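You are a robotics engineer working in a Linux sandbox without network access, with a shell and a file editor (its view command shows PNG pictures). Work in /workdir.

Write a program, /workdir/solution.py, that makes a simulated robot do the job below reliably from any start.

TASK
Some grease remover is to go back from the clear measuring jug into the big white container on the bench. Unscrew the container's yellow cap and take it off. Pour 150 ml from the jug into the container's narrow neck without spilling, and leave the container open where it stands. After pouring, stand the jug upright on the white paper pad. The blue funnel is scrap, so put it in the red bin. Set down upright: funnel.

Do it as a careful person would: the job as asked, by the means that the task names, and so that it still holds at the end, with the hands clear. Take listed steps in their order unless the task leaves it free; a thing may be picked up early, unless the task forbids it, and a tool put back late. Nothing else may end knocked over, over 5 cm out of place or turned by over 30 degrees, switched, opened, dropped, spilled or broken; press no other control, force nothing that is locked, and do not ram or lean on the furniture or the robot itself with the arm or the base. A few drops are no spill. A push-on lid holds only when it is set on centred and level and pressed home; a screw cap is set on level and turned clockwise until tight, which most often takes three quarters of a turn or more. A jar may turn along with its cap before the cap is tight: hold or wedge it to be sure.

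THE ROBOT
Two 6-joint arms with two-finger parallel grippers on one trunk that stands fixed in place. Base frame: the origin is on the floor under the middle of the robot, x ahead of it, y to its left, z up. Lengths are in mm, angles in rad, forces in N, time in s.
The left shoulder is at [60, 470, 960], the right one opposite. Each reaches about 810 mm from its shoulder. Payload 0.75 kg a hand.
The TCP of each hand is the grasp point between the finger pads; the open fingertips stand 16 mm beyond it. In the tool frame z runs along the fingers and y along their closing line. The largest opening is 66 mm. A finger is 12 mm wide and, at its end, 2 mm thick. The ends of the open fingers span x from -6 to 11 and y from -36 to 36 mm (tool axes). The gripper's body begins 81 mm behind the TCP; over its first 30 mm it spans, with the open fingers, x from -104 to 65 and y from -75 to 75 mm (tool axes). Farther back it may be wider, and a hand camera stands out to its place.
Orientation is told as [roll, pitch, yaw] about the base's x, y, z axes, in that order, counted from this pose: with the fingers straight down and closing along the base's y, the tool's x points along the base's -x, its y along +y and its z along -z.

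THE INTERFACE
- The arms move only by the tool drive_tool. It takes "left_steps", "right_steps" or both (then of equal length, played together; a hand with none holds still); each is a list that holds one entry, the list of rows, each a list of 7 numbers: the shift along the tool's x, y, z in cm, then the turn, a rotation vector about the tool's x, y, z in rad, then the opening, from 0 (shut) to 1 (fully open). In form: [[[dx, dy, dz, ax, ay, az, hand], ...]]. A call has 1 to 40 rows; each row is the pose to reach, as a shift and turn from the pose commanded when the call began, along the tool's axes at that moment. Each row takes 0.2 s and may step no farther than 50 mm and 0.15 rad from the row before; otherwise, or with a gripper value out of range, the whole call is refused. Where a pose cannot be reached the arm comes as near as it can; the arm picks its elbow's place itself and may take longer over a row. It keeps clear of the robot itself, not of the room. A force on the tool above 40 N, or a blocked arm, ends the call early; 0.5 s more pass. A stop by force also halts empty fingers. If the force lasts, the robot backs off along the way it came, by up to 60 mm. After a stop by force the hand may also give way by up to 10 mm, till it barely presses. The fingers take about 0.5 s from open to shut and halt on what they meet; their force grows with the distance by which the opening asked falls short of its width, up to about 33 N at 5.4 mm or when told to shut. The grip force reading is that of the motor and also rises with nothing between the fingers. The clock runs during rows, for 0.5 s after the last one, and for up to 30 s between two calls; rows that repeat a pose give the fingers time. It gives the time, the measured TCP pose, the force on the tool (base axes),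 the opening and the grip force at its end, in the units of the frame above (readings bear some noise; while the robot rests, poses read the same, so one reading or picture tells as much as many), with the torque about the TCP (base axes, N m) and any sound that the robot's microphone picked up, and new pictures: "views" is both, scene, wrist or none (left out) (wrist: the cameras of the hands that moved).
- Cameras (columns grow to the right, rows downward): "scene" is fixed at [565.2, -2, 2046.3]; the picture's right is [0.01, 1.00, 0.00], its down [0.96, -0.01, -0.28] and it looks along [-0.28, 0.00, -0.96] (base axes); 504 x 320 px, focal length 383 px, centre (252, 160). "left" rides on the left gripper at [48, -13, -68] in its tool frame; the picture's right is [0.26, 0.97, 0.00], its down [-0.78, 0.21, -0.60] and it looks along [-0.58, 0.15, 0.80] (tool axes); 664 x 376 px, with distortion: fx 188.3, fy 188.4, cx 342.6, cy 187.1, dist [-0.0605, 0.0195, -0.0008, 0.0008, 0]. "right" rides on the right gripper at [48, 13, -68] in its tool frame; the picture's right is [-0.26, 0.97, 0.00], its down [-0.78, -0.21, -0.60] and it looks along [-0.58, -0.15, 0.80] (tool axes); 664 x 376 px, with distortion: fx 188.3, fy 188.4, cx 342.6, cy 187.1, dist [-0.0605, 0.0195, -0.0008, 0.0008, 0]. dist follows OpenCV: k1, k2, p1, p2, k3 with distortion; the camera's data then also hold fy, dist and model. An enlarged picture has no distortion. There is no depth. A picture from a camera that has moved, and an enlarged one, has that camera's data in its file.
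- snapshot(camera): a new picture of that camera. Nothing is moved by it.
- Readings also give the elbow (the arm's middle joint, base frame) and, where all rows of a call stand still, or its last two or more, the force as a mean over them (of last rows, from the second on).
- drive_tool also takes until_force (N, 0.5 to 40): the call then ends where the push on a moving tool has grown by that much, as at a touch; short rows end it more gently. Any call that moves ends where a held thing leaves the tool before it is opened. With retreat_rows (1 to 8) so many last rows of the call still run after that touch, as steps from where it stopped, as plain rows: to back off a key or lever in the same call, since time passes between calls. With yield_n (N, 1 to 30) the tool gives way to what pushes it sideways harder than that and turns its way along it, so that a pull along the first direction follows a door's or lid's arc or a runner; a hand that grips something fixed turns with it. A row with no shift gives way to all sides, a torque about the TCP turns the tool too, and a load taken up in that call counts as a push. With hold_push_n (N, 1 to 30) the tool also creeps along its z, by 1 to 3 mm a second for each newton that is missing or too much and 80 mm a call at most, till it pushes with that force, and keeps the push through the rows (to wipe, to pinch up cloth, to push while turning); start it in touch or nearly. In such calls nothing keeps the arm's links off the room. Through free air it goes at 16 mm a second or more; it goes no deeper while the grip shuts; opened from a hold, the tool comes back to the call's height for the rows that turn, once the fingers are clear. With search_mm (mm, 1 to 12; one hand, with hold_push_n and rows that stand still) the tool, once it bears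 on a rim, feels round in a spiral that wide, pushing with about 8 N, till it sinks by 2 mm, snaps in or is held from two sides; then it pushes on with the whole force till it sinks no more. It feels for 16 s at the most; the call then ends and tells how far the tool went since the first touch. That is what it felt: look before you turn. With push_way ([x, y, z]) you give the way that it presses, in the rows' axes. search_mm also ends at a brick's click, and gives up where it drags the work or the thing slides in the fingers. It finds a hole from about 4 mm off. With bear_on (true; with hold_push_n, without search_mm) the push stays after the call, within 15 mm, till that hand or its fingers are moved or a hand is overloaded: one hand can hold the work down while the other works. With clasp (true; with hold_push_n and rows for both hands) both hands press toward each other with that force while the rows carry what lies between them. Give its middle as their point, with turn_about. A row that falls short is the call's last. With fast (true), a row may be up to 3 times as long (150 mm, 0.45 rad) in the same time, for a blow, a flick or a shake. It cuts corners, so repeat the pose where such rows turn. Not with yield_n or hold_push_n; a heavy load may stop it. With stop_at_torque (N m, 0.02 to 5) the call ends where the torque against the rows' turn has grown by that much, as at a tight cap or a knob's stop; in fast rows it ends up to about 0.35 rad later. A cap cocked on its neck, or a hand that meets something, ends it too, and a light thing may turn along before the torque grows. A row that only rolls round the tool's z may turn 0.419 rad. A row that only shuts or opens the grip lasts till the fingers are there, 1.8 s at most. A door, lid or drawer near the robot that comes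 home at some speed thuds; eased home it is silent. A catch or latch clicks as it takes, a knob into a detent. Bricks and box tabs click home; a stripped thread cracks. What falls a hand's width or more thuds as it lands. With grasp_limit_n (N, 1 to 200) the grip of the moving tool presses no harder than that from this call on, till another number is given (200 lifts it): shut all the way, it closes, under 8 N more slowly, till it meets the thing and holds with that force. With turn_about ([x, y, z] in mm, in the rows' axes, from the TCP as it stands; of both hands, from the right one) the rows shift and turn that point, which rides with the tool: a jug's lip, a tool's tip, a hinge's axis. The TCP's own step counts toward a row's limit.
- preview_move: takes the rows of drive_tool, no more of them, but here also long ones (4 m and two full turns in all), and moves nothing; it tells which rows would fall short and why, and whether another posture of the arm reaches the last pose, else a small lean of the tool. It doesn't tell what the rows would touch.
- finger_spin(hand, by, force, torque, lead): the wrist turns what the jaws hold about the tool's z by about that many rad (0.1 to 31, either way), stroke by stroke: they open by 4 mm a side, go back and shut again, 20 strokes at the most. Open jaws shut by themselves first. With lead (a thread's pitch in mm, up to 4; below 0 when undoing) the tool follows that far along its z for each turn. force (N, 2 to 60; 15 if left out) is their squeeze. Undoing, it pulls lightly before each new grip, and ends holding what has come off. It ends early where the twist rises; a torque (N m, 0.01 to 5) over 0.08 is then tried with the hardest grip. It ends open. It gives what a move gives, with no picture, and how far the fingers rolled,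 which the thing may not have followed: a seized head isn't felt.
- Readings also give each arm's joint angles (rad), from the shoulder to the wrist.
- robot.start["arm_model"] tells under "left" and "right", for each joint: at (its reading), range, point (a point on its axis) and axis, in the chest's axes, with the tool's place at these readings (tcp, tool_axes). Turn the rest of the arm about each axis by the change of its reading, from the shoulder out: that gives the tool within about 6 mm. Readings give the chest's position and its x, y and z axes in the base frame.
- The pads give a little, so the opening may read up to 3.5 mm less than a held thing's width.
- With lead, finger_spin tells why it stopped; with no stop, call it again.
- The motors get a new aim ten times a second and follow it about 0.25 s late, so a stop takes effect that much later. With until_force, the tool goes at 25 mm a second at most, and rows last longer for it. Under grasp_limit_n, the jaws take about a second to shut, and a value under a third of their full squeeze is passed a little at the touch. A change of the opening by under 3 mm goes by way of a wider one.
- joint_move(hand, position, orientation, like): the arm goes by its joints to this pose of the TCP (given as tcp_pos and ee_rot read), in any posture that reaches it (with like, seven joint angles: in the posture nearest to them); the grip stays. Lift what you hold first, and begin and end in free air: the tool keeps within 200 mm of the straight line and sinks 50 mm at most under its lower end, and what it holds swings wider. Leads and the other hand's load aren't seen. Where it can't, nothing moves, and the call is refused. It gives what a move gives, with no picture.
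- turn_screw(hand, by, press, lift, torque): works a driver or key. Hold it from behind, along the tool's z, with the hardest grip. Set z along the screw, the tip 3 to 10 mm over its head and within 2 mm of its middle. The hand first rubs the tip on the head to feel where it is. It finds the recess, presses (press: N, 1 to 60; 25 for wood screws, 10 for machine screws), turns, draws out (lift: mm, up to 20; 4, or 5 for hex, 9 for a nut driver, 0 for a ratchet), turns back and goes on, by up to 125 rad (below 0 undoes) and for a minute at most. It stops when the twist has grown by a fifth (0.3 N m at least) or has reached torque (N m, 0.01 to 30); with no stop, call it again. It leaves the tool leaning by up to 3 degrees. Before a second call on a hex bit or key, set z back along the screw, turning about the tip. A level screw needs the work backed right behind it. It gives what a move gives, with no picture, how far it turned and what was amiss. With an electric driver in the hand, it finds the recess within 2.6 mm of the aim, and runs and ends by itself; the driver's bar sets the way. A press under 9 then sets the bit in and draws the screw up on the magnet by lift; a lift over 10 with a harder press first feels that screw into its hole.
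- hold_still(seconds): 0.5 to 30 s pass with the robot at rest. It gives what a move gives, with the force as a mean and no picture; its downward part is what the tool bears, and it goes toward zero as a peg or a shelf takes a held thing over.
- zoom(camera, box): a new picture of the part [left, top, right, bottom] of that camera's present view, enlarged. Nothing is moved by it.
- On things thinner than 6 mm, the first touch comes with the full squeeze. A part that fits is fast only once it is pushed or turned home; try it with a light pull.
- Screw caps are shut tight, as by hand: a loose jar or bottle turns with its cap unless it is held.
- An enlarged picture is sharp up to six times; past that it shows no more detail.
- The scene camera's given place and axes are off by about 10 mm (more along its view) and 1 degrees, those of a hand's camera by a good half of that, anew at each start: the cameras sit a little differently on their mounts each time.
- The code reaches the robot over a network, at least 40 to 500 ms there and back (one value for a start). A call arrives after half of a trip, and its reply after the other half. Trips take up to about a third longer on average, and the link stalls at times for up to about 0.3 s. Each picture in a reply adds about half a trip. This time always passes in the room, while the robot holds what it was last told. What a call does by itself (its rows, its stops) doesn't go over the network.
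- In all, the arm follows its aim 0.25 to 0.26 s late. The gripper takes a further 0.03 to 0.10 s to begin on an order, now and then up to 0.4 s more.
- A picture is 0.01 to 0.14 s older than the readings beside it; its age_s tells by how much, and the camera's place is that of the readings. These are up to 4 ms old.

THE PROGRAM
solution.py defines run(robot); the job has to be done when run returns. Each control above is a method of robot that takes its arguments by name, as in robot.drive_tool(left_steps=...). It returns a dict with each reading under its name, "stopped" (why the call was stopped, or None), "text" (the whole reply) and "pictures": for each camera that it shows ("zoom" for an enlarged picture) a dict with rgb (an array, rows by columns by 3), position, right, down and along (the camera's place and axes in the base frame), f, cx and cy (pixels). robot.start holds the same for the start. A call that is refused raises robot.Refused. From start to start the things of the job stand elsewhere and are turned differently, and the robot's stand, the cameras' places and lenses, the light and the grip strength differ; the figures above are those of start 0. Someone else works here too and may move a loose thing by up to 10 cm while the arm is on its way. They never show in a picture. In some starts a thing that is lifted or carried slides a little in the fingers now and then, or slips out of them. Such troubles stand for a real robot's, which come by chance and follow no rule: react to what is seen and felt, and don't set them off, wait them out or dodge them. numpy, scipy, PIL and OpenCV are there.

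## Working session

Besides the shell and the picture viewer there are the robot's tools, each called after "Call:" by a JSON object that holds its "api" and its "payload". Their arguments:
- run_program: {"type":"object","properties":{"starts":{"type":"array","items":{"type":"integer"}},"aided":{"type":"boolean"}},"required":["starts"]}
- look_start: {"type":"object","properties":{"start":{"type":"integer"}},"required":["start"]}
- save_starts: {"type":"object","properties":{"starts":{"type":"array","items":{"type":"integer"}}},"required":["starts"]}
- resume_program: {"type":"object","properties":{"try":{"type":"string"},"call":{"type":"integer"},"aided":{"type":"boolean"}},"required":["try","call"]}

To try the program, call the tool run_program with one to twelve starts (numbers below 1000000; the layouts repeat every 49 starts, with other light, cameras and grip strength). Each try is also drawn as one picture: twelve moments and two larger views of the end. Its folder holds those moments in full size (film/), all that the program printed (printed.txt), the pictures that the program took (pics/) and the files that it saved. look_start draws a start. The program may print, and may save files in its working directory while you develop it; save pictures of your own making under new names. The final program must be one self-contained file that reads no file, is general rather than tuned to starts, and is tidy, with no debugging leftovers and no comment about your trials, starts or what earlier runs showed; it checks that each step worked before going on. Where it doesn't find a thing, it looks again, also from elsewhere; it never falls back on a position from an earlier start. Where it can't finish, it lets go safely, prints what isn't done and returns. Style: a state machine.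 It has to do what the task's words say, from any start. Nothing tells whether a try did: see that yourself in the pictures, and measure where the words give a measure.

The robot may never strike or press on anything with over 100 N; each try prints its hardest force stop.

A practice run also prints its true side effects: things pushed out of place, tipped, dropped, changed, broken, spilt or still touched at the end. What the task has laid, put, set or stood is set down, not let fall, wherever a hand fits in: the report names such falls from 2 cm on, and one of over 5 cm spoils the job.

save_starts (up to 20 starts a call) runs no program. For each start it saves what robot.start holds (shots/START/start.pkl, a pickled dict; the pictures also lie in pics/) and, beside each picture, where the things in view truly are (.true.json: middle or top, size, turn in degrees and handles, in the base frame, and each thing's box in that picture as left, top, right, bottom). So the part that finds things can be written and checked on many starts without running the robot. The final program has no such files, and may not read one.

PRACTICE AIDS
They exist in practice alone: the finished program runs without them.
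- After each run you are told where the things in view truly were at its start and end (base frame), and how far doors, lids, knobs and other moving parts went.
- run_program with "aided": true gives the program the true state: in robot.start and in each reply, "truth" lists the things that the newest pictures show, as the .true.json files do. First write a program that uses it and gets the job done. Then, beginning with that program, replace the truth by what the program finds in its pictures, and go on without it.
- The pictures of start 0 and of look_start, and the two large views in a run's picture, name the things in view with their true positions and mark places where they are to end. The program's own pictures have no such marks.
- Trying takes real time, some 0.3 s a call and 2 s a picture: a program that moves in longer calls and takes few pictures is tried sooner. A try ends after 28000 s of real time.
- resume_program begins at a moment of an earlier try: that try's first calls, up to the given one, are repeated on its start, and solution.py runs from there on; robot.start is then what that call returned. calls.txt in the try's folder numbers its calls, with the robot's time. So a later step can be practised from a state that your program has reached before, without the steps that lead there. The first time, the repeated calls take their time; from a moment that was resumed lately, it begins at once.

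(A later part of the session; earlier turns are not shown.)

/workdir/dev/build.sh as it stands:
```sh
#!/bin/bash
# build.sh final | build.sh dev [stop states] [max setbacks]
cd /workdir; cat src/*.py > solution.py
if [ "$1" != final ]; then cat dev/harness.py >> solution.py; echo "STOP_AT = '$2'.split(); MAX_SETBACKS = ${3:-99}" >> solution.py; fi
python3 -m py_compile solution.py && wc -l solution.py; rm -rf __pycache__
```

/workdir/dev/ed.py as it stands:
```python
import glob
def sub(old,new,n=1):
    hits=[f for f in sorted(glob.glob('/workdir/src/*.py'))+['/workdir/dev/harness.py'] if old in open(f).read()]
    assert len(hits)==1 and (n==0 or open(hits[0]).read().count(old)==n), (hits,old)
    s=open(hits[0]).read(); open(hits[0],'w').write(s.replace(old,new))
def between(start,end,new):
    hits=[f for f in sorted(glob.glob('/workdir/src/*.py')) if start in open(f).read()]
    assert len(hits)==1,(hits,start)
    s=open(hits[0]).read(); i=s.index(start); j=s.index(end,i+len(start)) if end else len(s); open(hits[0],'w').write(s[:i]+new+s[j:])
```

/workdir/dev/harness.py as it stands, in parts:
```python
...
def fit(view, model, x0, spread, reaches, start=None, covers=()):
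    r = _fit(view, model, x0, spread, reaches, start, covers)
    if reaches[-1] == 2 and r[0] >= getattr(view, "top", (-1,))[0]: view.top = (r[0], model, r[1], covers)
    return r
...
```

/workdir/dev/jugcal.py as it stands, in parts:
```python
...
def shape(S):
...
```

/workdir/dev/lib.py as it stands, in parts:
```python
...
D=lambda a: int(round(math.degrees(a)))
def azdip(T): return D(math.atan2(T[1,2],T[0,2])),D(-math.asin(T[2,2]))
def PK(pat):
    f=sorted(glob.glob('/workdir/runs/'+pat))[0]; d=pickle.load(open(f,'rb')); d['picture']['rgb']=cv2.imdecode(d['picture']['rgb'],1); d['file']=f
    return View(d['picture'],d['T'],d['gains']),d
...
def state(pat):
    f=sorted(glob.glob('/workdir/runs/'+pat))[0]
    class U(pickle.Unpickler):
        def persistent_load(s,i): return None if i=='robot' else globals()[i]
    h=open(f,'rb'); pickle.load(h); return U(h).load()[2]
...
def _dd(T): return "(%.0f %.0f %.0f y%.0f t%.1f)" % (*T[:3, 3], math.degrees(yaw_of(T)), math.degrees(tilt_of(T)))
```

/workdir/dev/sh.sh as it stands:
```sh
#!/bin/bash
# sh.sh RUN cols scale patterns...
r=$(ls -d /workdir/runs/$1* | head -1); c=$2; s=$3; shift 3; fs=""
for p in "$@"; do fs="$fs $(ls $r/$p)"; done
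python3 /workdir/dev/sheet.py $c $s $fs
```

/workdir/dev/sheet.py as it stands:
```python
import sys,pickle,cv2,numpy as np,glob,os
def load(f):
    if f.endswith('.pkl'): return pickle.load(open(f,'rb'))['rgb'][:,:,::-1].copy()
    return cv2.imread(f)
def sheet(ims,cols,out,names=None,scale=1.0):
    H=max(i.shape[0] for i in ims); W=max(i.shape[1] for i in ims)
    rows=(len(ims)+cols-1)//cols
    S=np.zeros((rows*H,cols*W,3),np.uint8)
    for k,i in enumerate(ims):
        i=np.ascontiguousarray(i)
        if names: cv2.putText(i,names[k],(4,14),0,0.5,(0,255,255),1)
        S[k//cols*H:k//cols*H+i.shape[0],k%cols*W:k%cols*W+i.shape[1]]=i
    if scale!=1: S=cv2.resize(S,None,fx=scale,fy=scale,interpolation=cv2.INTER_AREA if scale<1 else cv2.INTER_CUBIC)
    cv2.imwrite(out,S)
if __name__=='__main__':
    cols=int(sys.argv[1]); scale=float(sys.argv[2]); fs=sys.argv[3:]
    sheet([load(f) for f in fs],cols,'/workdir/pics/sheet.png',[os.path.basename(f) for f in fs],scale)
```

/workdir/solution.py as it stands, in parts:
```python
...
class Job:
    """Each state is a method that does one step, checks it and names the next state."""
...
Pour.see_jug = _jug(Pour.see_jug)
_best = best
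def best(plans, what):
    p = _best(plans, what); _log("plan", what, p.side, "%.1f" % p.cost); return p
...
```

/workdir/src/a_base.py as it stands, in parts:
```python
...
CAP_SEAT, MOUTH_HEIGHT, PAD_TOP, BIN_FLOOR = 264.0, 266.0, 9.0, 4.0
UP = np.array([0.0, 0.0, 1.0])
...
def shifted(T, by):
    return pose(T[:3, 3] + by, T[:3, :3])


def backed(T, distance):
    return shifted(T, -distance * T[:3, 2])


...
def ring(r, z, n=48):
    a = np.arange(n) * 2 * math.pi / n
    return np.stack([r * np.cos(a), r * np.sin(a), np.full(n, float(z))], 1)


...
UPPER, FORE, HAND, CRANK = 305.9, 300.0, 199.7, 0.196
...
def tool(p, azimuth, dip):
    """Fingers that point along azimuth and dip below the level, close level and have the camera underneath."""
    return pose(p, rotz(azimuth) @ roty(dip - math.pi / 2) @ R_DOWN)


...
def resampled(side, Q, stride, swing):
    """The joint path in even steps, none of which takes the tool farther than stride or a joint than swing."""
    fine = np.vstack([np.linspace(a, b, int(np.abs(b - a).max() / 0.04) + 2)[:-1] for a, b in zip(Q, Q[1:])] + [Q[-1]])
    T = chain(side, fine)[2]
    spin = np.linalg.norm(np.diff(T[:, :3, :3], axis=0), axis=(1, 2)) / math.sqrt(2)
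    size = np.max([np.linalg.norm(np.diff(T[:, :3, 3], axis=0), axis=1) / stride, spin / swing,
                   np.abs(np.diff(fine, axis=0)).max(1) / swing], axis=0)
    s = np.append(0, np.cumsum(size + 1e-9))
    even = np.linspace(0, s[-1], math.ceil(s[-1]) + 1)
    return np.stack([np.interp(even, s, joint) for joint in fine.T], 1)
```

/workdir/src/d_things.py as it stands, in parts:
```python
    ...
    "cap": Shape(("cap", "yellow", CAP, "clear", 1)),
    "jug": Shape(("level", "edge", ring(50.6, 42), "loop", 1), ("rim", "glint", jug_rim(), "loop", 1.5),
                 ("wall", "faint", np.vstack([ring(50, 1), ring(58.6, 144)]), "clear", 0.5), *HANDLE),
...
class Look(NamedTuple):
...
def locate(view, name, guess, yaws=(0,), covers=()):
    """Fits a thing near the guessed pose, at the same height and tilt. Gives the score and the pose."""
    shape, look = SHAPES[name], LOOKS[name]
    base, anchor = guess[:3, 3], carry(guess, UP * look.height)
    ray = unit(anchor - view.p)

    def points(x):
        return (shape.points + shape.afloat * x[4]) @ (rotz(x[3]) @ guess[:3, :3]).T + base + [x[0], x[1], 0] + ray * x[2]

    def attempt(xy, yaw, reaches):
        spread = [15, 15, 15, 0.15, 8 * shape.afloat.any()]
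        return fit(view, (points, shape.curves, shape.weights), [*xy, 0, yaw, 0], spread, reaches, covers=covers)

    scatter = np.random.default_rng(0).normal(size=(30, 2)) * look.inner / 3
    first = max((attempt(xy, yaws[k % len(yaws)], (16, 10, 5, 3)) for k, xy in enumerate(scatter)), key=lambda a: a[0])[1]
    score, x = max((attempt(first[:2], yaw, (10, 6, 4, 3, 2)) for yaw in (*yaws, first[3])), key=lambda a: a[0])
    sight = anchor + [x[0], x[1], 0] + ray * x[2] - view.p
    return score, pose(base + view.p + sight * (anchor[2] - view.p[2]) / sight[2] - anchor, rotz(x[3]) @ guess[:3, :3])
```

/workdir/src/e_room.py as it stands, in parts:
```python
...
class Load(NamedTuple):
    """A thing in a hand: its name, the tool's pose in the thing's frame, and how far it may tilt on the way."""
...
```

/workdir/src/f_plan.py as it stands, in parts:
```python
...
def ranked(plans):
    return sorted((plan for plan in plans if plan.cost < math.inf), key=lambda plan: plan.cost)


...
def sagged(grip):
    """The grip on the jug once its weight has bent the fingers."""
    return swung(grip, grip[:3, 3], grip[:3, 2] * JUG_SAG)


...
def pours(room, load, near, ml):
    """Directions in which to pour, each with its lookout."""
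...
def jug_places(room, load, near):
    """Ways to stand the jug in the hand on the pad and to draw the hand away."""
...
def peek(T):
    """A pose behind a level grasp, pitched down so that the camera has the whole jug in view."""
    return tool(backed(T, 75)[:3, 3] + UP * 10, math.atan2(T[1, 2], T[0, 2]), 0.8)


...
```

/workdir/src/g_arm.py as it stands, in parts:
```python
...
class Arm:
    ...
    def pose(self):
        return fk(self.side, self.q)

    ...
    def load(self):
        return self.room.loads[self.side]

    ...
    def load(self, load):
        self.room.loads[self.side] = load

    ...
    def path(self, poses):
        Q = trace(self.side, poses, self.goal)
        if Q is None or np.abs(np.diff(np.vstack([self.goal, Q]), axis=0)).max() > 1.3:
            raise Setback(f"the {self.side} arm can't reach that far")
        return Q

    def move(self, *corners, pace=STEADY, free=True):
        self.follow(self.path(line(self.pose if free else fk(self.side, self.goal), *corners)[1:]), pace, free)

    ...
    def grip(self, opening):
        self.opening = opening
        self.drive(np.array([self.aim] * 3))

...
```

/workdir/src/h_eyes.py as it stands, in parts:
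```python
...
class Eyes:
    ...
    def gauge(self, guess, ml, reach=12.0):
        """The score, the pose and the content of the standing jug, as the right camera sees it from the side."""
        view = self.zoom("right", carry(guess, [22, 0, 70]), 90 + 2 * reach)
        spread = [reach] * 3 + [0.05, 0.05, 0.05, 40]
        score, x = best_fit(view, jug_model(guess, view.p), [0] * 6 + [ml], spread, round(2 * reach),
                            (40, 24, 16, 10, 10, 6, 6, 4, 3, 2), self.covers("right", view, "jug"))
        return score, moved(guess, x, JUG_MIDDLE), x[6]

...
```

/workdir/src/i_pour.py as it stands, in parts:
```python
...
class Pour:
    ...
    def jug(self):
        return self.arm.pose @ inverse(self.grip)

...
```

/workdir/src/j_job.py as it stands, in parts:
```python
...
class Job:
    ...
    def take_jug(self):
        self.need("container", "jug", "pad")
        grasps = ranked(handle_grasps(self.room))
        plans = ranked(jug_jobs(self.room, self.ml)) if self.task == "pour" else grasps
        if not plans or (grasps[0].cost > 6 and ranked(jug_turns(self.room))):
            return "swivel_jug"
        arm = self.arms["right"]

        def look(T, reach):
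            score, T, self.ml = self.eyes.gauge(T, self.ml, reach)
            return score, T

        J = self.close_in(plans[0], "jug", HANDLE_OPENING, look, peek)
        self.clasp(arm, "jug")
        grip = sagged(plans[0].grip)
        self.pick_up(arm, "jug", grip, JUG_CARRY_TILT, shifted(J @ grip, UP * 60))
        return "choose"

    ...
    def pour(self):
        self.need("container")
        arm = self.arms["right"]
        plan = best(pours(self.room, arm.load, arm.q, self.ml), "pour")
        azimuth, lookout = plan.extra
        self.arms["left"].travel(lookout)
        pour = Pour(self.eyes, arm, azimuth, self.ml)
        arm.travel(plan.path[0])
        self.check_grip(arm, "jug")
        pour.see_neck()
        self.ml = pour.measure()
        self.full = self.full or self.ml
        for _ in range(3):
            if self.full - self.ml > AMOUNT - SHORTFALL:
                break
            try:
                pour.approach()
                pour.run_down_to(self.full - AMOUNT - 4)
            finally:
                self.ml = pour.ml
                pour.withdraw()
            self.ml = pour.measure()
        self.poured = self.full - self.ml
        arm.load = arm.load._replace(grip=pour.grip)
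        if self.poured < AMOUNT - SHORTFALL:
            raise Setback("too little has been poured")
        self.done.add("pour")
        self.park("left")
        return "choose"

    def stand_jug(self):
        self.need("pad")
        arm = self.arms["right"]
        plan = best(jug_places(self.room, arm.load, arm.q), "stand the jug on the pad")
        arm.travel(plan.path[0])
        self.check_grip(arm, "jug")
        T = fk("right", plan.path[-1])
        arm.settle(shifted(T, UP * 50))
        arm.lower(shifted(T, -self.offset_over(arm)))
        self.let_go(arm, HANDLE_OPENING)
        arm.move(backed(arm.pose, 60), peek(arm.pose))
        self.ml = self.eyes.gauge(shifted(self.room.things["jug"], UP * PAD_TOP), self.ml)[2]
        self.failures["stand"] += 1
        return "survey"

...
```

View /workdir/runs/026_start2/film.png

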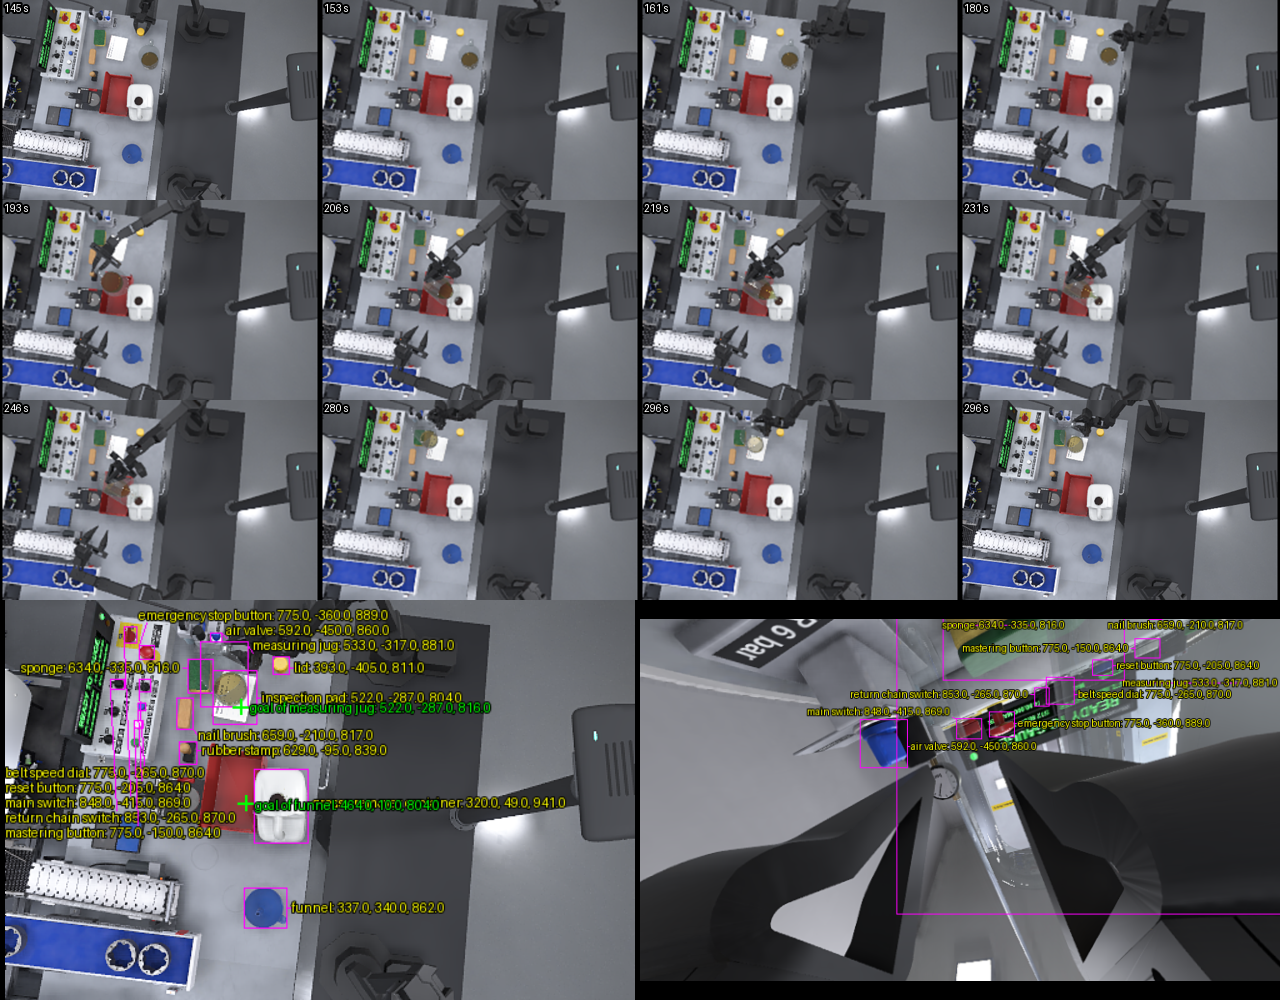

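```bash
cd /workdir; sed -n '125,150p' runs/026_start2/calls.txt | cut -c1-200; cat > /tmp/t.py <<'EOF'
exec(open('/workdir/dev/lib.py').read())
for f in sorted(glob.glob('runs/026*/v1[0-6]*jug.pk'))[::2]:
    d=pickle.load(open(f,'rb')); print(f[-12:], np.round(d['joints']['right'],2))
EOF
python3 /tmp/t.py; dev/sh.sh 026 3 0.6 'v093*.jpg' 'v108*.jpg' 'v137*.jpg' 'v149*.jpg' 'v160*.jpg' 'v165*.jpg'
```

```text
125 216.5 s zoom
126 218.5 s drive_tool
127 218.6 s zoom
128 221.6 s drive_tool
129 221.6 s zoom
130 225.6 s drive_tool
131 225.7 s zoom
132 231.0 s drive_tool
133 231.1 s zoom
134 235.5 s drive_tool
135 235.7 s zoom
136 238.4 s drive_tool
137 238.5 s zoom
138 239.9 s drive_tool
139 240.0 s zoom
140 241.1 s drive_tool
141 241.2 s zoom
142 245.8 s drive_tool
143 246.9 s drive_tool
144 253.6 s drive_tool
145 260.1 s drive_tool
146 262.6 s drive_tool
147 262.7 s zoom
148 265.7 s drive_tool
149 265.8 s zoom
150 267.1 s drive_tool
/v104_jug.pk [ 0.63  0.27  1.43  0.96  0.35 -1.3 ]
/v108_jug.pk [ 0.65  0.28  1.4   1.14  0.36 -1.47]
/v111_jug.pk [ 0.69  0.26  1.42  0.98  0.29 -1.42]
/v115_jug.pk [ 0.82  0.18  1.44  0.38  0.17 -1.09]
/v119_jug.pk [ 0.9   0.15  1.45 -0.19  0.14 -0.64]
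/v123_jug.pk [ 0.9   0.15  1.45 -0.3   0.14 -0.55]
/v127_jug.pk [ 0.9   0.15  1.45 -0.26  0.13 -0.59]
/v131_jug.pk [ 0.9   0.15  1.45 -0.28  0.12 -0.58]
/v135_jug.pk [ 0.9   0.15  1.45 -0.09  0.08 -0.83]
/v139_jug.pk [ 0.9   0.14  1.45  0.2   0.06 -1.17]
/v143_jug.pk [ 0.9   0.14  1.45  0.97  0.08 -2.01]
/v147_jug.pk [ 0.9   0.14  1.45  1.21  0.08 -2.26]
/v155_jug.pk [ 0.62  0.28  1.38  1.15  0.38 -1.5 ]
/v159_jug.pk [ 0.63  0.29  1.37  1.1   0.39 -1.46]
/v165_jug.pk [ 0.25  0.21  2.23  0.33 -0.62 -0.08]
```

View /workdir/pics/sheet.png

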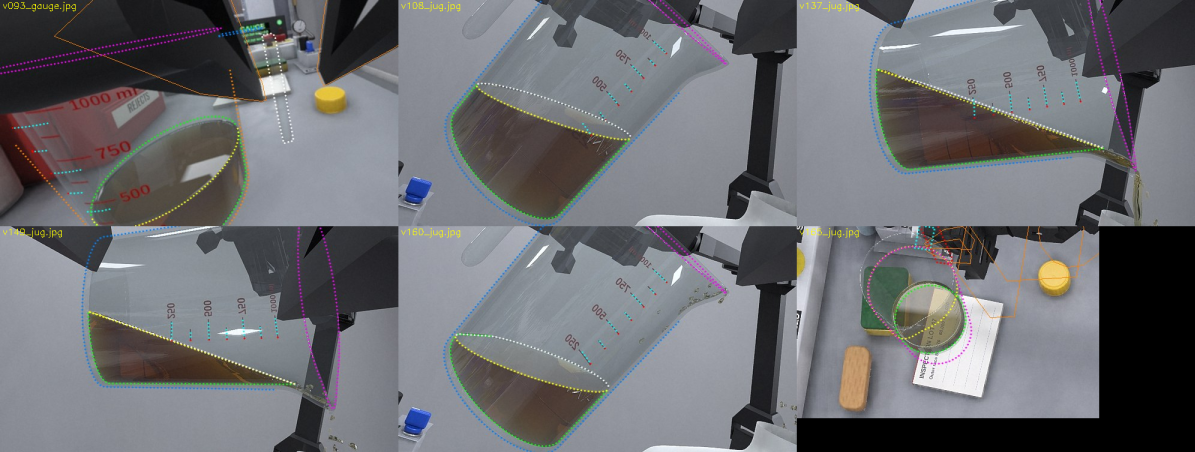

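```bash
cd /workdir; cat > /tmp/t.py <<'EOF'
exec(open('/workdir/dev/lib.py').read())
job=state('026*/state_097_pour.pkl'); room=job.room; load=room.loads['right']
print(azdip(load.grip), load.grip[:3,3])
for dip in (2,10,18,26):
    ld=Load('jug',sagged(tool([97,3,92],math.pi/2,math.radians(dip))),load.tilt)
    for p in pours(room,ld,room.joints['right'],330):
        print(dip,D(p.extra[0]),'%.1f'%p.cost,p.path[:,4].round(2),'bend %.2f'%(p.path[:,2].min()-CRANK))
job=state('026*/state_161_stand_jug.pkl'); room=job.room; load=room.loads['right']
print(load.grip.round(2), azdip(load.grip))
for p in ranked(jug_places(room,load,room.joints['right']))[:8]: print(D(p.extra),'%.2f'%p.cost,p.path[-1].round(2))
d=pickle.load(open(glob.glob('runs/026*/v165*.pk')[0],'rb')); print(d['joints'])
EOF
python3 /tmp/t.py
```

```text
(90, 18) [97.  3. 92.]
2 120 4.1 [-0.44 -0.45 -0.47 -0.5  -0.54 -0.58 -0.61 -0.63] bend 1.48
2 130 2.9 [-0.32 -0.29 -0.27 -0.26 -0.28 -0.31 -0.33 -0.35] bend 1.47
2 140 5.9 [-0.38 -0.33 -0.28 -0.23 -0.18 -0.15 -0.11 -0.1 ] bend 1.42
2 150 2.5 [0.52 0.48 0.44 0.39 0.34 0.28 0.24 0.2 ] bend 1.33
2 160 4.3 [0.67 0.64 0.61 0.58 0.54 0.49 0.46 0.43] bend 1.07
10 120 4.2 [-0.39 -0.45 -0.52 -0.59 -0.65 -0.72 -0.77 -0.81] bend 1.38
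10 130 4.6 [-0.14 -0.17 -0.23 -0.3  -0.37 -0.44 -0.49 -0.54] bend 1.39
10 160 6.1 [0.58 0.54 0.49 0.44 0.39 0.33 0.29 0.25] bend 1.03
18 120 4.3 [-0.46 -0.55 -0.64 -0.72 -0.81 -0.88 -0.94 -0.99] bend 1.25
18 130 3.9 [-0.2  -0.28 -0.37 -0.45 -0.54 -0.62 -0.68 -0.73] bend 1.29
18 140 3.1 [0.15 0.14 0.17 0.22 0.29 0.36 0.42 0.47] bend 1.29
18 150 2.8 [0.35 0.29 0.24 0.19 0.16 0.17 0.2  0.24] bend 1.22
18 160 9.8 [0.56 0.5  0.44 0.37 0.3  0.23 0.19 0.16] bend 0.96
26 120 7.0 [-0.61 -0.7  -0.8  -0.89 -0.97 -1.05 -1.11 -1.16] bend 1.11
26 130 7.3 [-0.41 -0.48 -0.56 -0.64 -0.73 -0.81 -0.87 -0.92] bend 1.17
26 140 1.7 [0.34 0.36 0.4  0.45 0.51 0.57 0.63 0.68] bend 1.19
26 150 2.7 [0.44 0.4  0.37 0.35 0.36 0.38 0.41 0.45] bend 1.13
26 160 14.0 [0.63 0.56 0.49 0.42 0.36 0.3  0.29 0.28] bend 0.86
[[ -0.12  -0.99  -0.06  80.03]
 [ -0.26  -0.03   0.96  19.65]
 [ -0.96   0.13  -0.26 100.61]
 [  0.     0.     0.     1.  ]] (94, 15)
-90 0.05 [ 0.25  0.36  2.24  0.26 -0.79  0.01]
-100 0.14 [ 0.36  0.36  2.26  0.62 -0.85 -0.17]
-110 0.21 [ 0.46  0.37  2.23  0.95 -0.95 -0.31]
-120 0.27 [ 0.56  0.4   2.17  1.24 -1.06 -0.42]
-130 0.36 [ 0.63  0.44  2.08  1.48 -1.18 -0.5 ]
-140 0.98 [ 0.69  0.5   1.97  1.68 -1.32 -0.56]
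-70 1.82 [ 0.07  0.43  2.11  2.65  0.75 -2.72]
-150 2.54 [ 0.72  0.57  1.83  1.85 -1.47 -0.6 ]
{'left': array([-0.714, -0.468,  1.719,  0.005,  1.689,  0.005]), 'right': array([ 0.253,  0.208,  2.229,  0.328, -0.621, -0.075])}
```

```bash
cd /workdir; cat > /tmp/t.py <<'EOF'
exec(open('/workdir/dev/lib.py').read())
v,d=PK('026*/v165*.pk'); print(v.p, v.R[:,2], v.size)
a=d['picture']['rgb'][:,:,::-1]; b=cv2.imread(glob.glob('runs/026*/v165*.jpg')[0])
cv2.imwrite('pics/sheet.png',np.hstack([cv2.resize(x,None,fx=1.3,fy=1.3) for x in (a,b)]))
EOF
python3 /tmp/t.py
```

```text
[ 209.23148273  162.92385396 2083.9       ] [ 0.01687662 -0.13347024 -0.99090912] [504 320]
```

View /workdir/pics/sheet.png

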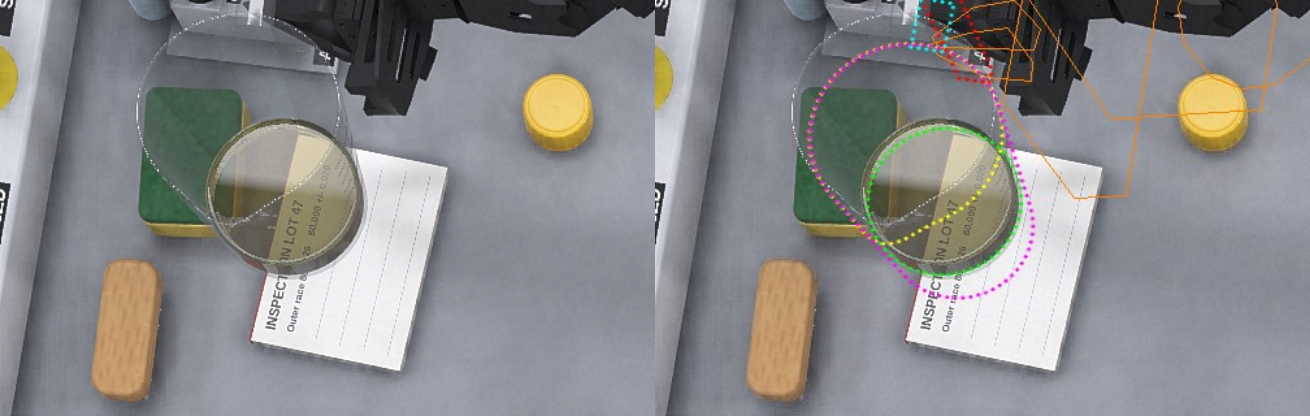

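```bash
cd /workdir; cat > /tmp/e.py <<'EOF'
exec(open('/workdir/dev/ed.py').read())
sub('ring(50.6, 42), "loop"','ring(50.3, 37), "loop"')
between('    def attempt(xy, yaw, reaches):','    sight = anchor','''    def attempt(near, yaw, reaches):
        x0, spread = [*near[:2], 0, yaw, near[4]], [15, 15, 15, 0.15, 8 * shape.afloat.any()]
        return fit(view, (points, shape.curves, shape.weights), x0, spread, reaches, covers=covers)

    scatter = np.random.default_rng(0).normal(size=(30 + 20 * shape.afloat.any(), 5)) * [look.inner / 3, look.inner / 3, 0, 0, 10]
    first = max((attempt(x, yaws[k % len(yaws)], (16, 10, 5, 3)) for k, x in enumerate(scatter)), key=lambda a: a[0])[1]
    score, x = max((attempt(first, yaw, (10, 6, 4, 3, 2)) for yaw in (*yaws, first[3])), key=lambda a: a[0])
''')
sub('np.abs(np.diff(fine, axis=0)).max(1) / swing]','(np.abs(np.diff(fine, axis=0)) / np.maximum(swing, [0, 0, 0, 0.11, 0, 0.11])).max(1)]')
sub('''        def look(T, reach):
            score, T, self.ml = self.eyes.gauge(T, self.ml, reach)
            return score, T
''','''        readings = []

        def look(T, reach):
            score, T, ml = self.eyes.gauge(T, self.ml, reach)
            readings.append((score, ml))
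            self.ml = max(readings)[1]
            return score, T
''')
sub('''        arm = self.arms["right"]

        readings = []
''','''        arm, readings = self.arms["right"], []
''')
sub('''        arm.move(backed(arm.pose, 60), peek(arm.pose))
        self.ml = self.eyes.gauge(shifted(self.room.things["jug"], UP * PAD_TOP), self.ml)[2]
''','''        arm.move(backed(arm.pose, 60))
''')
sub('arm.load._replace(grip=pour.grip)','arm.load._replace(grip=pose(arm.load.grip[:3, 3], pour.grip[:3, :3]))')
EOF
python3 /tmp/e.py; cat dev/tc.py | head -40; cat > /tmp/t.py <<'EOF'
exec(open('/workdir/dev/lib.py').read())
v,d=PK('026*/v165*.pk'); s,T=locate(v,'jug',d['guess'],(0,),d['covers']); print(s,_dd(T))
EOF
python3 /tmp/t.py; sed -n '150,156p' runs/026_start2/calls.txt
```

```text
exec(open('/workdir/dev/lib.py').read())
V=lambda d,G: View(d,camera_pose(d),G)
for s in (0,1,2,3,4,5,6,8,10,14,19,27,28):
    S=pickle.load(open(f'/workdir/shots/{s}/start.pkl','rb')); G=grey_gains(S['pictures']['scene']['rgb']); out=[]; t0=time.time()
    for n in L['0']:
        f=f'/workdir/runs/00{6 if s else 4}_start{s}/s_{n[:3]}.pkl'
        if not os.path.exists(f): continue
        v=V(P(f),G); q,T=locate(v,n,spots(v,n,1)[0],LOOKS[n].yaws); cx,cy,yaw=L[str(s)][n]; yaw=math.radians(yaw)
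        e=T[:2,3]+heading(yaw)[:2]*{'funnel':10,'jug':14}.get(n,0)-[cx,cy]; a=wrap(math.atan2(T[1,0],T[0,0])-yaw)
        if n=='pad': a=wrap(2*a)/2
        out.append('%s %3.0f %3.0f %4.1f q%.2f'%(n[:3],*e,math.degrees(a),q))
    d=S['pictures']['left']; q,x=best_fit(V(d,grey_gains(d['rgb'])),finger_model(pose(S['left_tcp_pos'],Rotation.from_euler('xyz',S['left_ee_rot']).as_matrix()@R_DOWN)),np.zeros(6),[6,6,6,.01,.01,.01],12)
    print('%2d'%s,' | '.join(out),'fing %.2f'%q,round(time.time()-t0,1))
0.6635122300199328 (566 -308 860 y-87 t0.3)
150 267.1 s drive_tool
151 267.2 s zoom
152 267.6 s zoom
153 273.6 s drive_tool
154 280.1 s drive_tool
155 281.0 s drive_tool
156 281.2 s zoom
```

```bash
cd /workdir; cat > /tmp/e.py <<'EOF'
exec(open('/workdir/dev/ed.py').read())
sub('''_best = best
''','''_choose = Job.choose
def _ch(s):
    s.done |= set(SKIP); return _choose(s)
Job.choose = _ch
_best = best
''')
EOF
python3 /tmp/e.py; sed -i "s/MAX_SETBACKS = \${3:-99}\"/MAX_SETBACKS = \${3:-99}; SKIP = '\$4'.split()\"/" dev/build.sh; dev/build.sh dev "" 1 "open pour stand"; tail -1 solution.py; python3 - <<'EOF'
import json
L=json.load(open('/workdir/dev/layouts.json'))
for s in range(39): print(s,' '.join('%s(%d,%d,%d)'%(k[:3],*v) for k,v in L[str(s)].items()))
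EOF
```

```text
1886 solution.py
STOP_AT = ''.split(); MAX_SETBACKS = 1; SKIP = 'open pour stand'.split()
0 con(353,58,-164) jug(339,-191,-72) pad(527,-143,-30) fun(514,403,168) bin(555,90,0)
1 con(292,50,90) jug(306,-253,91) pad(447,-253,-98) fun(291,258,-177) bin(447,10,0)
2 con(309,50,90) jug(309,-240,-90) pad(522,-287,-95) fun(337,340,154) bin(464,10,0)
3 con(380,0,90) jug(395,-270,81) pad(570,-256,0) fun(400,234,21) bin(535,-40,0)
4 con(284,100,90) jug(284,-165,-90) pad(438,-141,-177) fun(408,296,-145) bin(439,60,0)
5 con(398,50,90) jug(391,-175,-84) pad(481,-392,17) fun(531,273,-30) bin(553,10,0)
6 con(283,-56,-92) jug(305,-243,7) pad(410,-480,126) fun(331,193,-50) bin(467,-40,0)
7 con(308,50,90) jug(304,-236,-108) pad(411,-447,45) fun(476,255,125) bin(463,10,0)
8 con(299,50,90) jug(314,-286,-90) pad(475,-434,97) fun(544,214,-13) bin(454,10,0)
9 con(285,50,90) jug(338,-225,21) pad(454,-397,-10) fun(368,278,145) bin(440,10,0)
10 con(350,24,90) jug(327,-334,20) pad(517,-288,-108) fun(388,296,-79) bin(505,-16,0)
11 con(339,97,84) jug(363,-242,-48) pad(568,-171,158) fun(445,302,-99) bin(555,40,0)
12 con(360,0,90) jug(350,-287,-85) pad(527,-269,-13) fun(523,193,8) bin(515,-40,0)
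13 con(280,-12,94) jug(282,-299,-100) pad(465,-376,24) fun(306,295,71) bin(475,10,0)
14 con(296,50,90) jug(385,-238,147) pad(434,-433,-101) fun(492,264,106) bin(451,10,0)
15 con(397,6,-87) jug(382,-248,98) pad(594,-275,2) fun(495,328,-99) bin(562,10,0)
16 con(305,-47,59) jug(299,-243,0) pad(505,-391,97) fun(444,204,-86) bin(505,-11,0)
17 con(354,50,90) jug(354,-215,-90) pad(482,-442,159) fun(352,228,-91) bin(509,10,0)
18 con(318,40,74) jug(384,-172,-2) pad(465,-384,-55) fun(365,255,24) bin(505,39,0)
19 con(307,52,-10) jug(326,-275,-94) pad(526,-158,-168) fun(393,319,-36) bin(505,42,0)
20 con(291,50,90) jug(291,-215,-90) pad(463,-371,114) fun(285,291,-174) bin(446,10,0)
21 con(286,128,-85) jug(307,-150,126) pad(537,-283,-17) fun(514,289,-49) bin(505,42,0)
22 con(329,50,90) jug(394,-229,85) pad(449,-445,-167) fun(395,341,36) bin(484,10,0)
23 con(311,100,90) jug(394,-172,108) pad(429,-397,-93) fun(362,379,71) bin(466,60,0)
24 con(295,51,-82) jug(284,-170,-90) pad(418,-263,90) fun(397,290,-28) bin(471,10,0)
25 con(331,80,-92) jug(363,-165,-90) pad(535,-303,-75) fun(389,303,148) bin(518,60,0)
26 con(437,59,92) jug(447,-224,-50) pad(652,-237,-89) fun(517,264,-18) bin(605,34,0)
27 con(284,0,90) jug(291,-298,-85) pad(462,-469,-69) fun(365,198,-30) bin(439,-40,0)
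28 con(308,29,-104) jug(323,-245,166) pad(518,-268,175) fun(344,232,16) bin(505,-19,0)
29 con(293,67,-94) jug(286,-237,-85) pad(445,-384,70) fun(388,373,-82) bin(465,60,0)
30 con(356,23,124) jug(354,-272,-179) pad(537,-317,-11) fun(449,344,-108) bin(555,42,0)
31 con(306,50,90) jug(317,-225,-170) pad(450,-401,-103) fun(373,352,-142) bin(461,10,0)
32 con(312,-29,-176) jug(352,-297,143) pad(542,-302,78) fun(457,190,-161) bin(505,-27,0)
33 con(292,50,90) jug(273,-168,88) pad(475,-217,-22) fun(407,297,93) bin(447,10,0)
34 con(421,50,90) jug(403,-217,13) pad(570,-388,-13) fun(516,277,-109) bin(576,10,0)
35 con(345,0,90) jug(342,-300,103) pad(526,-280,-78) fun(364,195,-81) bin(500,-40,0)
36 con(304,50,90) jug(300,-287,-82) pad(481,-335,-67) fun(545,261,97) bin(459,10,0)
37 con(400,32,90) jug(376,-297,157) pad(606,-252,-79) fun(554,261,7) bin(555,-8,0)
38 con(355,0,90) jug(387,-315,-9) pad(518,-489,113) fun(327,195,90) bin(510,-40,0)
```

Call:
{"api": "run_program", "payload": {"starts": [0,1,2,3], "aided": true}}

```text
start 0: the program ran to its end; ended at 77 s after 45 calls; force stops 0; side effects: none; picture: runs/027_start0/film.png
truly, at the start (base frame, mm): grease remover container middle [353.0, 58.0, 941.0], turned -164.0 degrees; measuring jug middle [339.0, -191.0, 872.0], turned -72.0 degrees; inspection pad middle [527.0, -143.0, 804.0], turned -30.0 degrees; funnel middle [514.0, 403.0, 862.0], turned 168.0 degrees; reject bin top [555.0, 90.0, 804.0], turned 0.0 degrees; lid middle [353.0, 58.0, 1075.0], turned -165.0 degrees
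truly, at the end (base frame, mm): grease remover container middle [353.0, 58.0, 941.0], turned -164.0 degrees; measuring jug middle [339.0, -191.0, 872.0], turned -72.0 degrees; inspection pad middle [527.0, -143.0, 804.0], turned -30.0 degrees; funnel middle [549.0, 115.0, 866.0], turned 129.0 degrees
truly, parts that move: gauge platen slides from 0 (shut) to 55 (open) mm: -0 at the start, -0 to -0 on the way, -0 at the end; height gauge lever turns from 0 (shut) to 60 (open) degrees: -0 at the start, -0 to -0 on the way, -0 at the end; tool drawer slides from 0 (shut) to 360 (open) mm: 0 at the start, 0 to 0 on the way, 0 at the end; belt speed dial turns from 0 (shut) to 120 (open) degrees: 60 at the start, 60 to 60 on the way, 60 at the end
Poured 0 ml
ml None 350.0 real 134

start 1: the program ran to its end; ended at 75 s after 46 calls; force stops 0; side effects: none; picture: runs/027_start1/film.png
truly, at the start (base frame, mm): grease remover container middle [292.0, 50.0, 941.0], turned 90.0 degrees; measuring jug middle [306.0, -253.0, 872.0], turned 91.0 degrees; inspection pad middle [447.0, -253.0, 804.0], turned -98.0 degrees; funnel middle [291.0, 258.0, 862.0], turned -177.0 degrees; reject bin top [447.0, 10.0, 804.0], turned 0.0 degrees; steel ring middle [607.0, 490.0, 893.0], turned -20.0 degrees; air valve middle [592.0, -450.0, 860.0], turned to 0.0 degrees (shut 0.0, open 90.0); lid middle [292.0, 50.0, 1075.0], turned 90.0 degrees
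truly, at the end (base frame, mm): grease remover container middle [292.0, 50.0, 941.0], turned 90.0 degrees; measuring jug middle [306.0, -253.0, 872.0], turned 91.0 degrees; inspection pad middle [447.0, -253.0, 804.0], turned -98.0 degrees; funnel middle [446.0, 20.0, 866.0], turned -120.0 degrees
truly, parts that move: air valve turns from 0 (shut) to 90 (open) degrees: 0 at the start, 0 to 0 on the way, 0 at the end; gauge platen slides from 0 (shut) to 55 (open) mm: -0 at the start, -0 to -0 on the way, -0 at the end; height gauge lever turns from 0 (shut) to 60 (open) degrees: -0 at the start, -0 to -0 on the way, -0 at the end; height gauge zero button slides from 0 (shut) to 4 (open) mm: -0 at the start, -0 to -0 on the way, -0 at the end; gauge start button slides from 0 (shut) to 4 (open) mm: -0 at the start, -0 to -0 on the way, -0 at the end; tool drawer slides from 0 (shut) to 360 (open) mm: 0 at the start, 0 to 0 on the way, 0 at the end
Poured 0 ml
ml None 350.0 real 136

start 2: the program ran to its end; ended at 109 s after 74 calls; force stops 0; side effects: none; picture: runs/027_start2/film.png
truly, at the start (base frame, mm): grease remover container middle [309.0, 50.0, 941.0], turned 90.0 degrees; measuring jug middle [309.0, -240.0, 872.0], turned -90.0 degrees; inspection pad middle [522.0, -287.0, 804.0], turned -95.0 degrees; funnel middle [337.0, 340.0, 862.0], turned 154.0 degrees; reject bin top [464.0, 10.0, 804.0], turned 0.0 degrees; steel ring middle [607.0, 490.0, 893.0], turned -20.0 degrees; air valve middle [592.0, -450.0, 860.0], turned to 0.0 degrees (shut 0.0, open 90.0); lid middle [309.0, 50.0, 1075.0], turned 90.0 degrees
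truly, at the end (base frame, mm): grease remover container middle [309.0, 50.0, 941.0], turned 90.0 degrees; measuring jug middle [309.0, -240.0, 872.0], turned -90.0 degrees; inspection pad middle [522.0, -287.0, 804.0], turned -95.0 degrees; funnel middle [480.0, 57.0, 866.0], turned 112.0 degrees; reject bin top [471.0, 10.0, 804.0], turned 0.0 degrees
truly, parts that move: air valve turns from 0 (shut) to 90 (open) degrees: 0 at the start, 0 to 0 on the way, 0 at the end; gauge platen slides from 0 (shut) to 55 (open) mm: -0 at the start, -0 to -0 on the way, -0 at the end; height gauge lever turns from 0 (shut) to 60 (open) degrees: -0 at the start, -0 to -0 on the way, -0 at the end; height gauge zero button slides from 0 (shut) to 4 (open) mm: -0 at the start, -0 to -0 on the way, -0 at the end; tool drawer slides from 0 (shut) to 360 (open) mm: 0 at the start, 0 to 0 on the way, 0 at the end; gauge start button slides from 0 (shut) to 4 (open) mm: -0 at the start, -0 to -0 on the way, -0 at the end; mastering button slides from 0 (shut) to 4 (open) mm: -0 at the start, -0 to -0 on the way, -0 at the end
#17 take_funnel: Setback: the funnel is not where it was
Poured 0 ml
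ml None 350.0 real 220

start 3: the program ran to its end; ended at 71 s after 53 calls; force stops 0; side effects: funnel is still touched; picture: runs/027_start3/film.png
truly, at the start (base frame, mm): grease remover container middle [380.0, 0.0, 941.0], turned 90.0 degrees; measuring jug middle [395.0, -270.0, 872.0], turned 81.0 degrees; inspection pad middle [570.0, -256.0, 804.0], turned 0.0 degrees; funnel middle [400.0, 234.0, 862.0], turned 21.0 degrees; reject bin top [535.0, -40.0, 804.0], turned 0.0 degrees; steel ring middle [657.0, 440.0, 893.0], turned -20.0 degrees
truly, at the end (base frame, mm): grease remover container middle [380.0, 0.0, 941.0], turned 90.0 degrees; measuring jug middle [395.0, -270.0, 872.0], turned 81.0 degrees; inspection pad middle [570.0, -256.0, 804.0], turned 0.0 degrees; funnel middle [559.0, -8.0, 1030.0], turned -68.0 degrees; reject bin top [535.0, -40.0, 804.0], turned 0.0 degrees; lid middle [380.0, 0.0, 1075.0], turned 90.0 degrees; height gauge lever middle [678.0, -43.0, 938.0], turned to -0.0 degrees (shut 0.0, open 60.0); reject bin middle [535.0, -40.0, 862.0], turned 0.0 degrees; height gauge middle [700.0, 0.0, 905.0], turned -90.0 degrees; gauge platen middle [680.0, 0.0, 838.0], slid to -0.0 (shut 0.0, open 55.0); rubber stamp middle [700.0, -145.0, 839.0], turned -90.0 degrees; gauge start button middle [825.0, -145.0, 864.0], slid to -0.0 (shut 0.0, open 4.0); mastering button middle [825.0, -200.0, 864.0], slid to -0.0 (shut 0.0, open 4.0); nail brush middle [730.0, -260.0, 817.0], turned -88.0 degrees; ink pad middle [875.0, 120.0, 808.0], turned -90.0 degrees; outfeed belt switch middle [903.0, -145.0, 870.0], turned to 0.0 degrees (shut 0.0, open 60.0)
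truly, parts that move: height gauge lever turns from 0 (shut) to 60 (open) degrees: -0 at the start, -0 to -0 on the way, -0 at the end; gauge platen slides from 0 (shut) to 55 (open) mm: -0 at the start, -0 to -0 on the way, -0 at the end; height gauge zero button slides from 0 (shut) to 4 (open) mm: -0 at the start, -0 to -0 on the way, -0 at the end; gauge start button slides from 0 (shut) to 4 (open) mm: -0 at the start, -0 to -0 on the way, -0 at the end; mastering button slides from 0 (shut) to 4 (open) mm: -0 at the start, -0 to -0 on the way, -0 at the end; outfeed belt switch turns from 0 (shut) to 60 (open) degrees: 0 at the start, 0 to 0 on the way, 0 at the end
#31 bin_funnel: Setback: the bin is not where it was
#53 bin_funnel: no way to put the funnel in the bin
Not done: the funnel is not upright in the bin
Poured 0 ml
ml None 350.0 real 150
```

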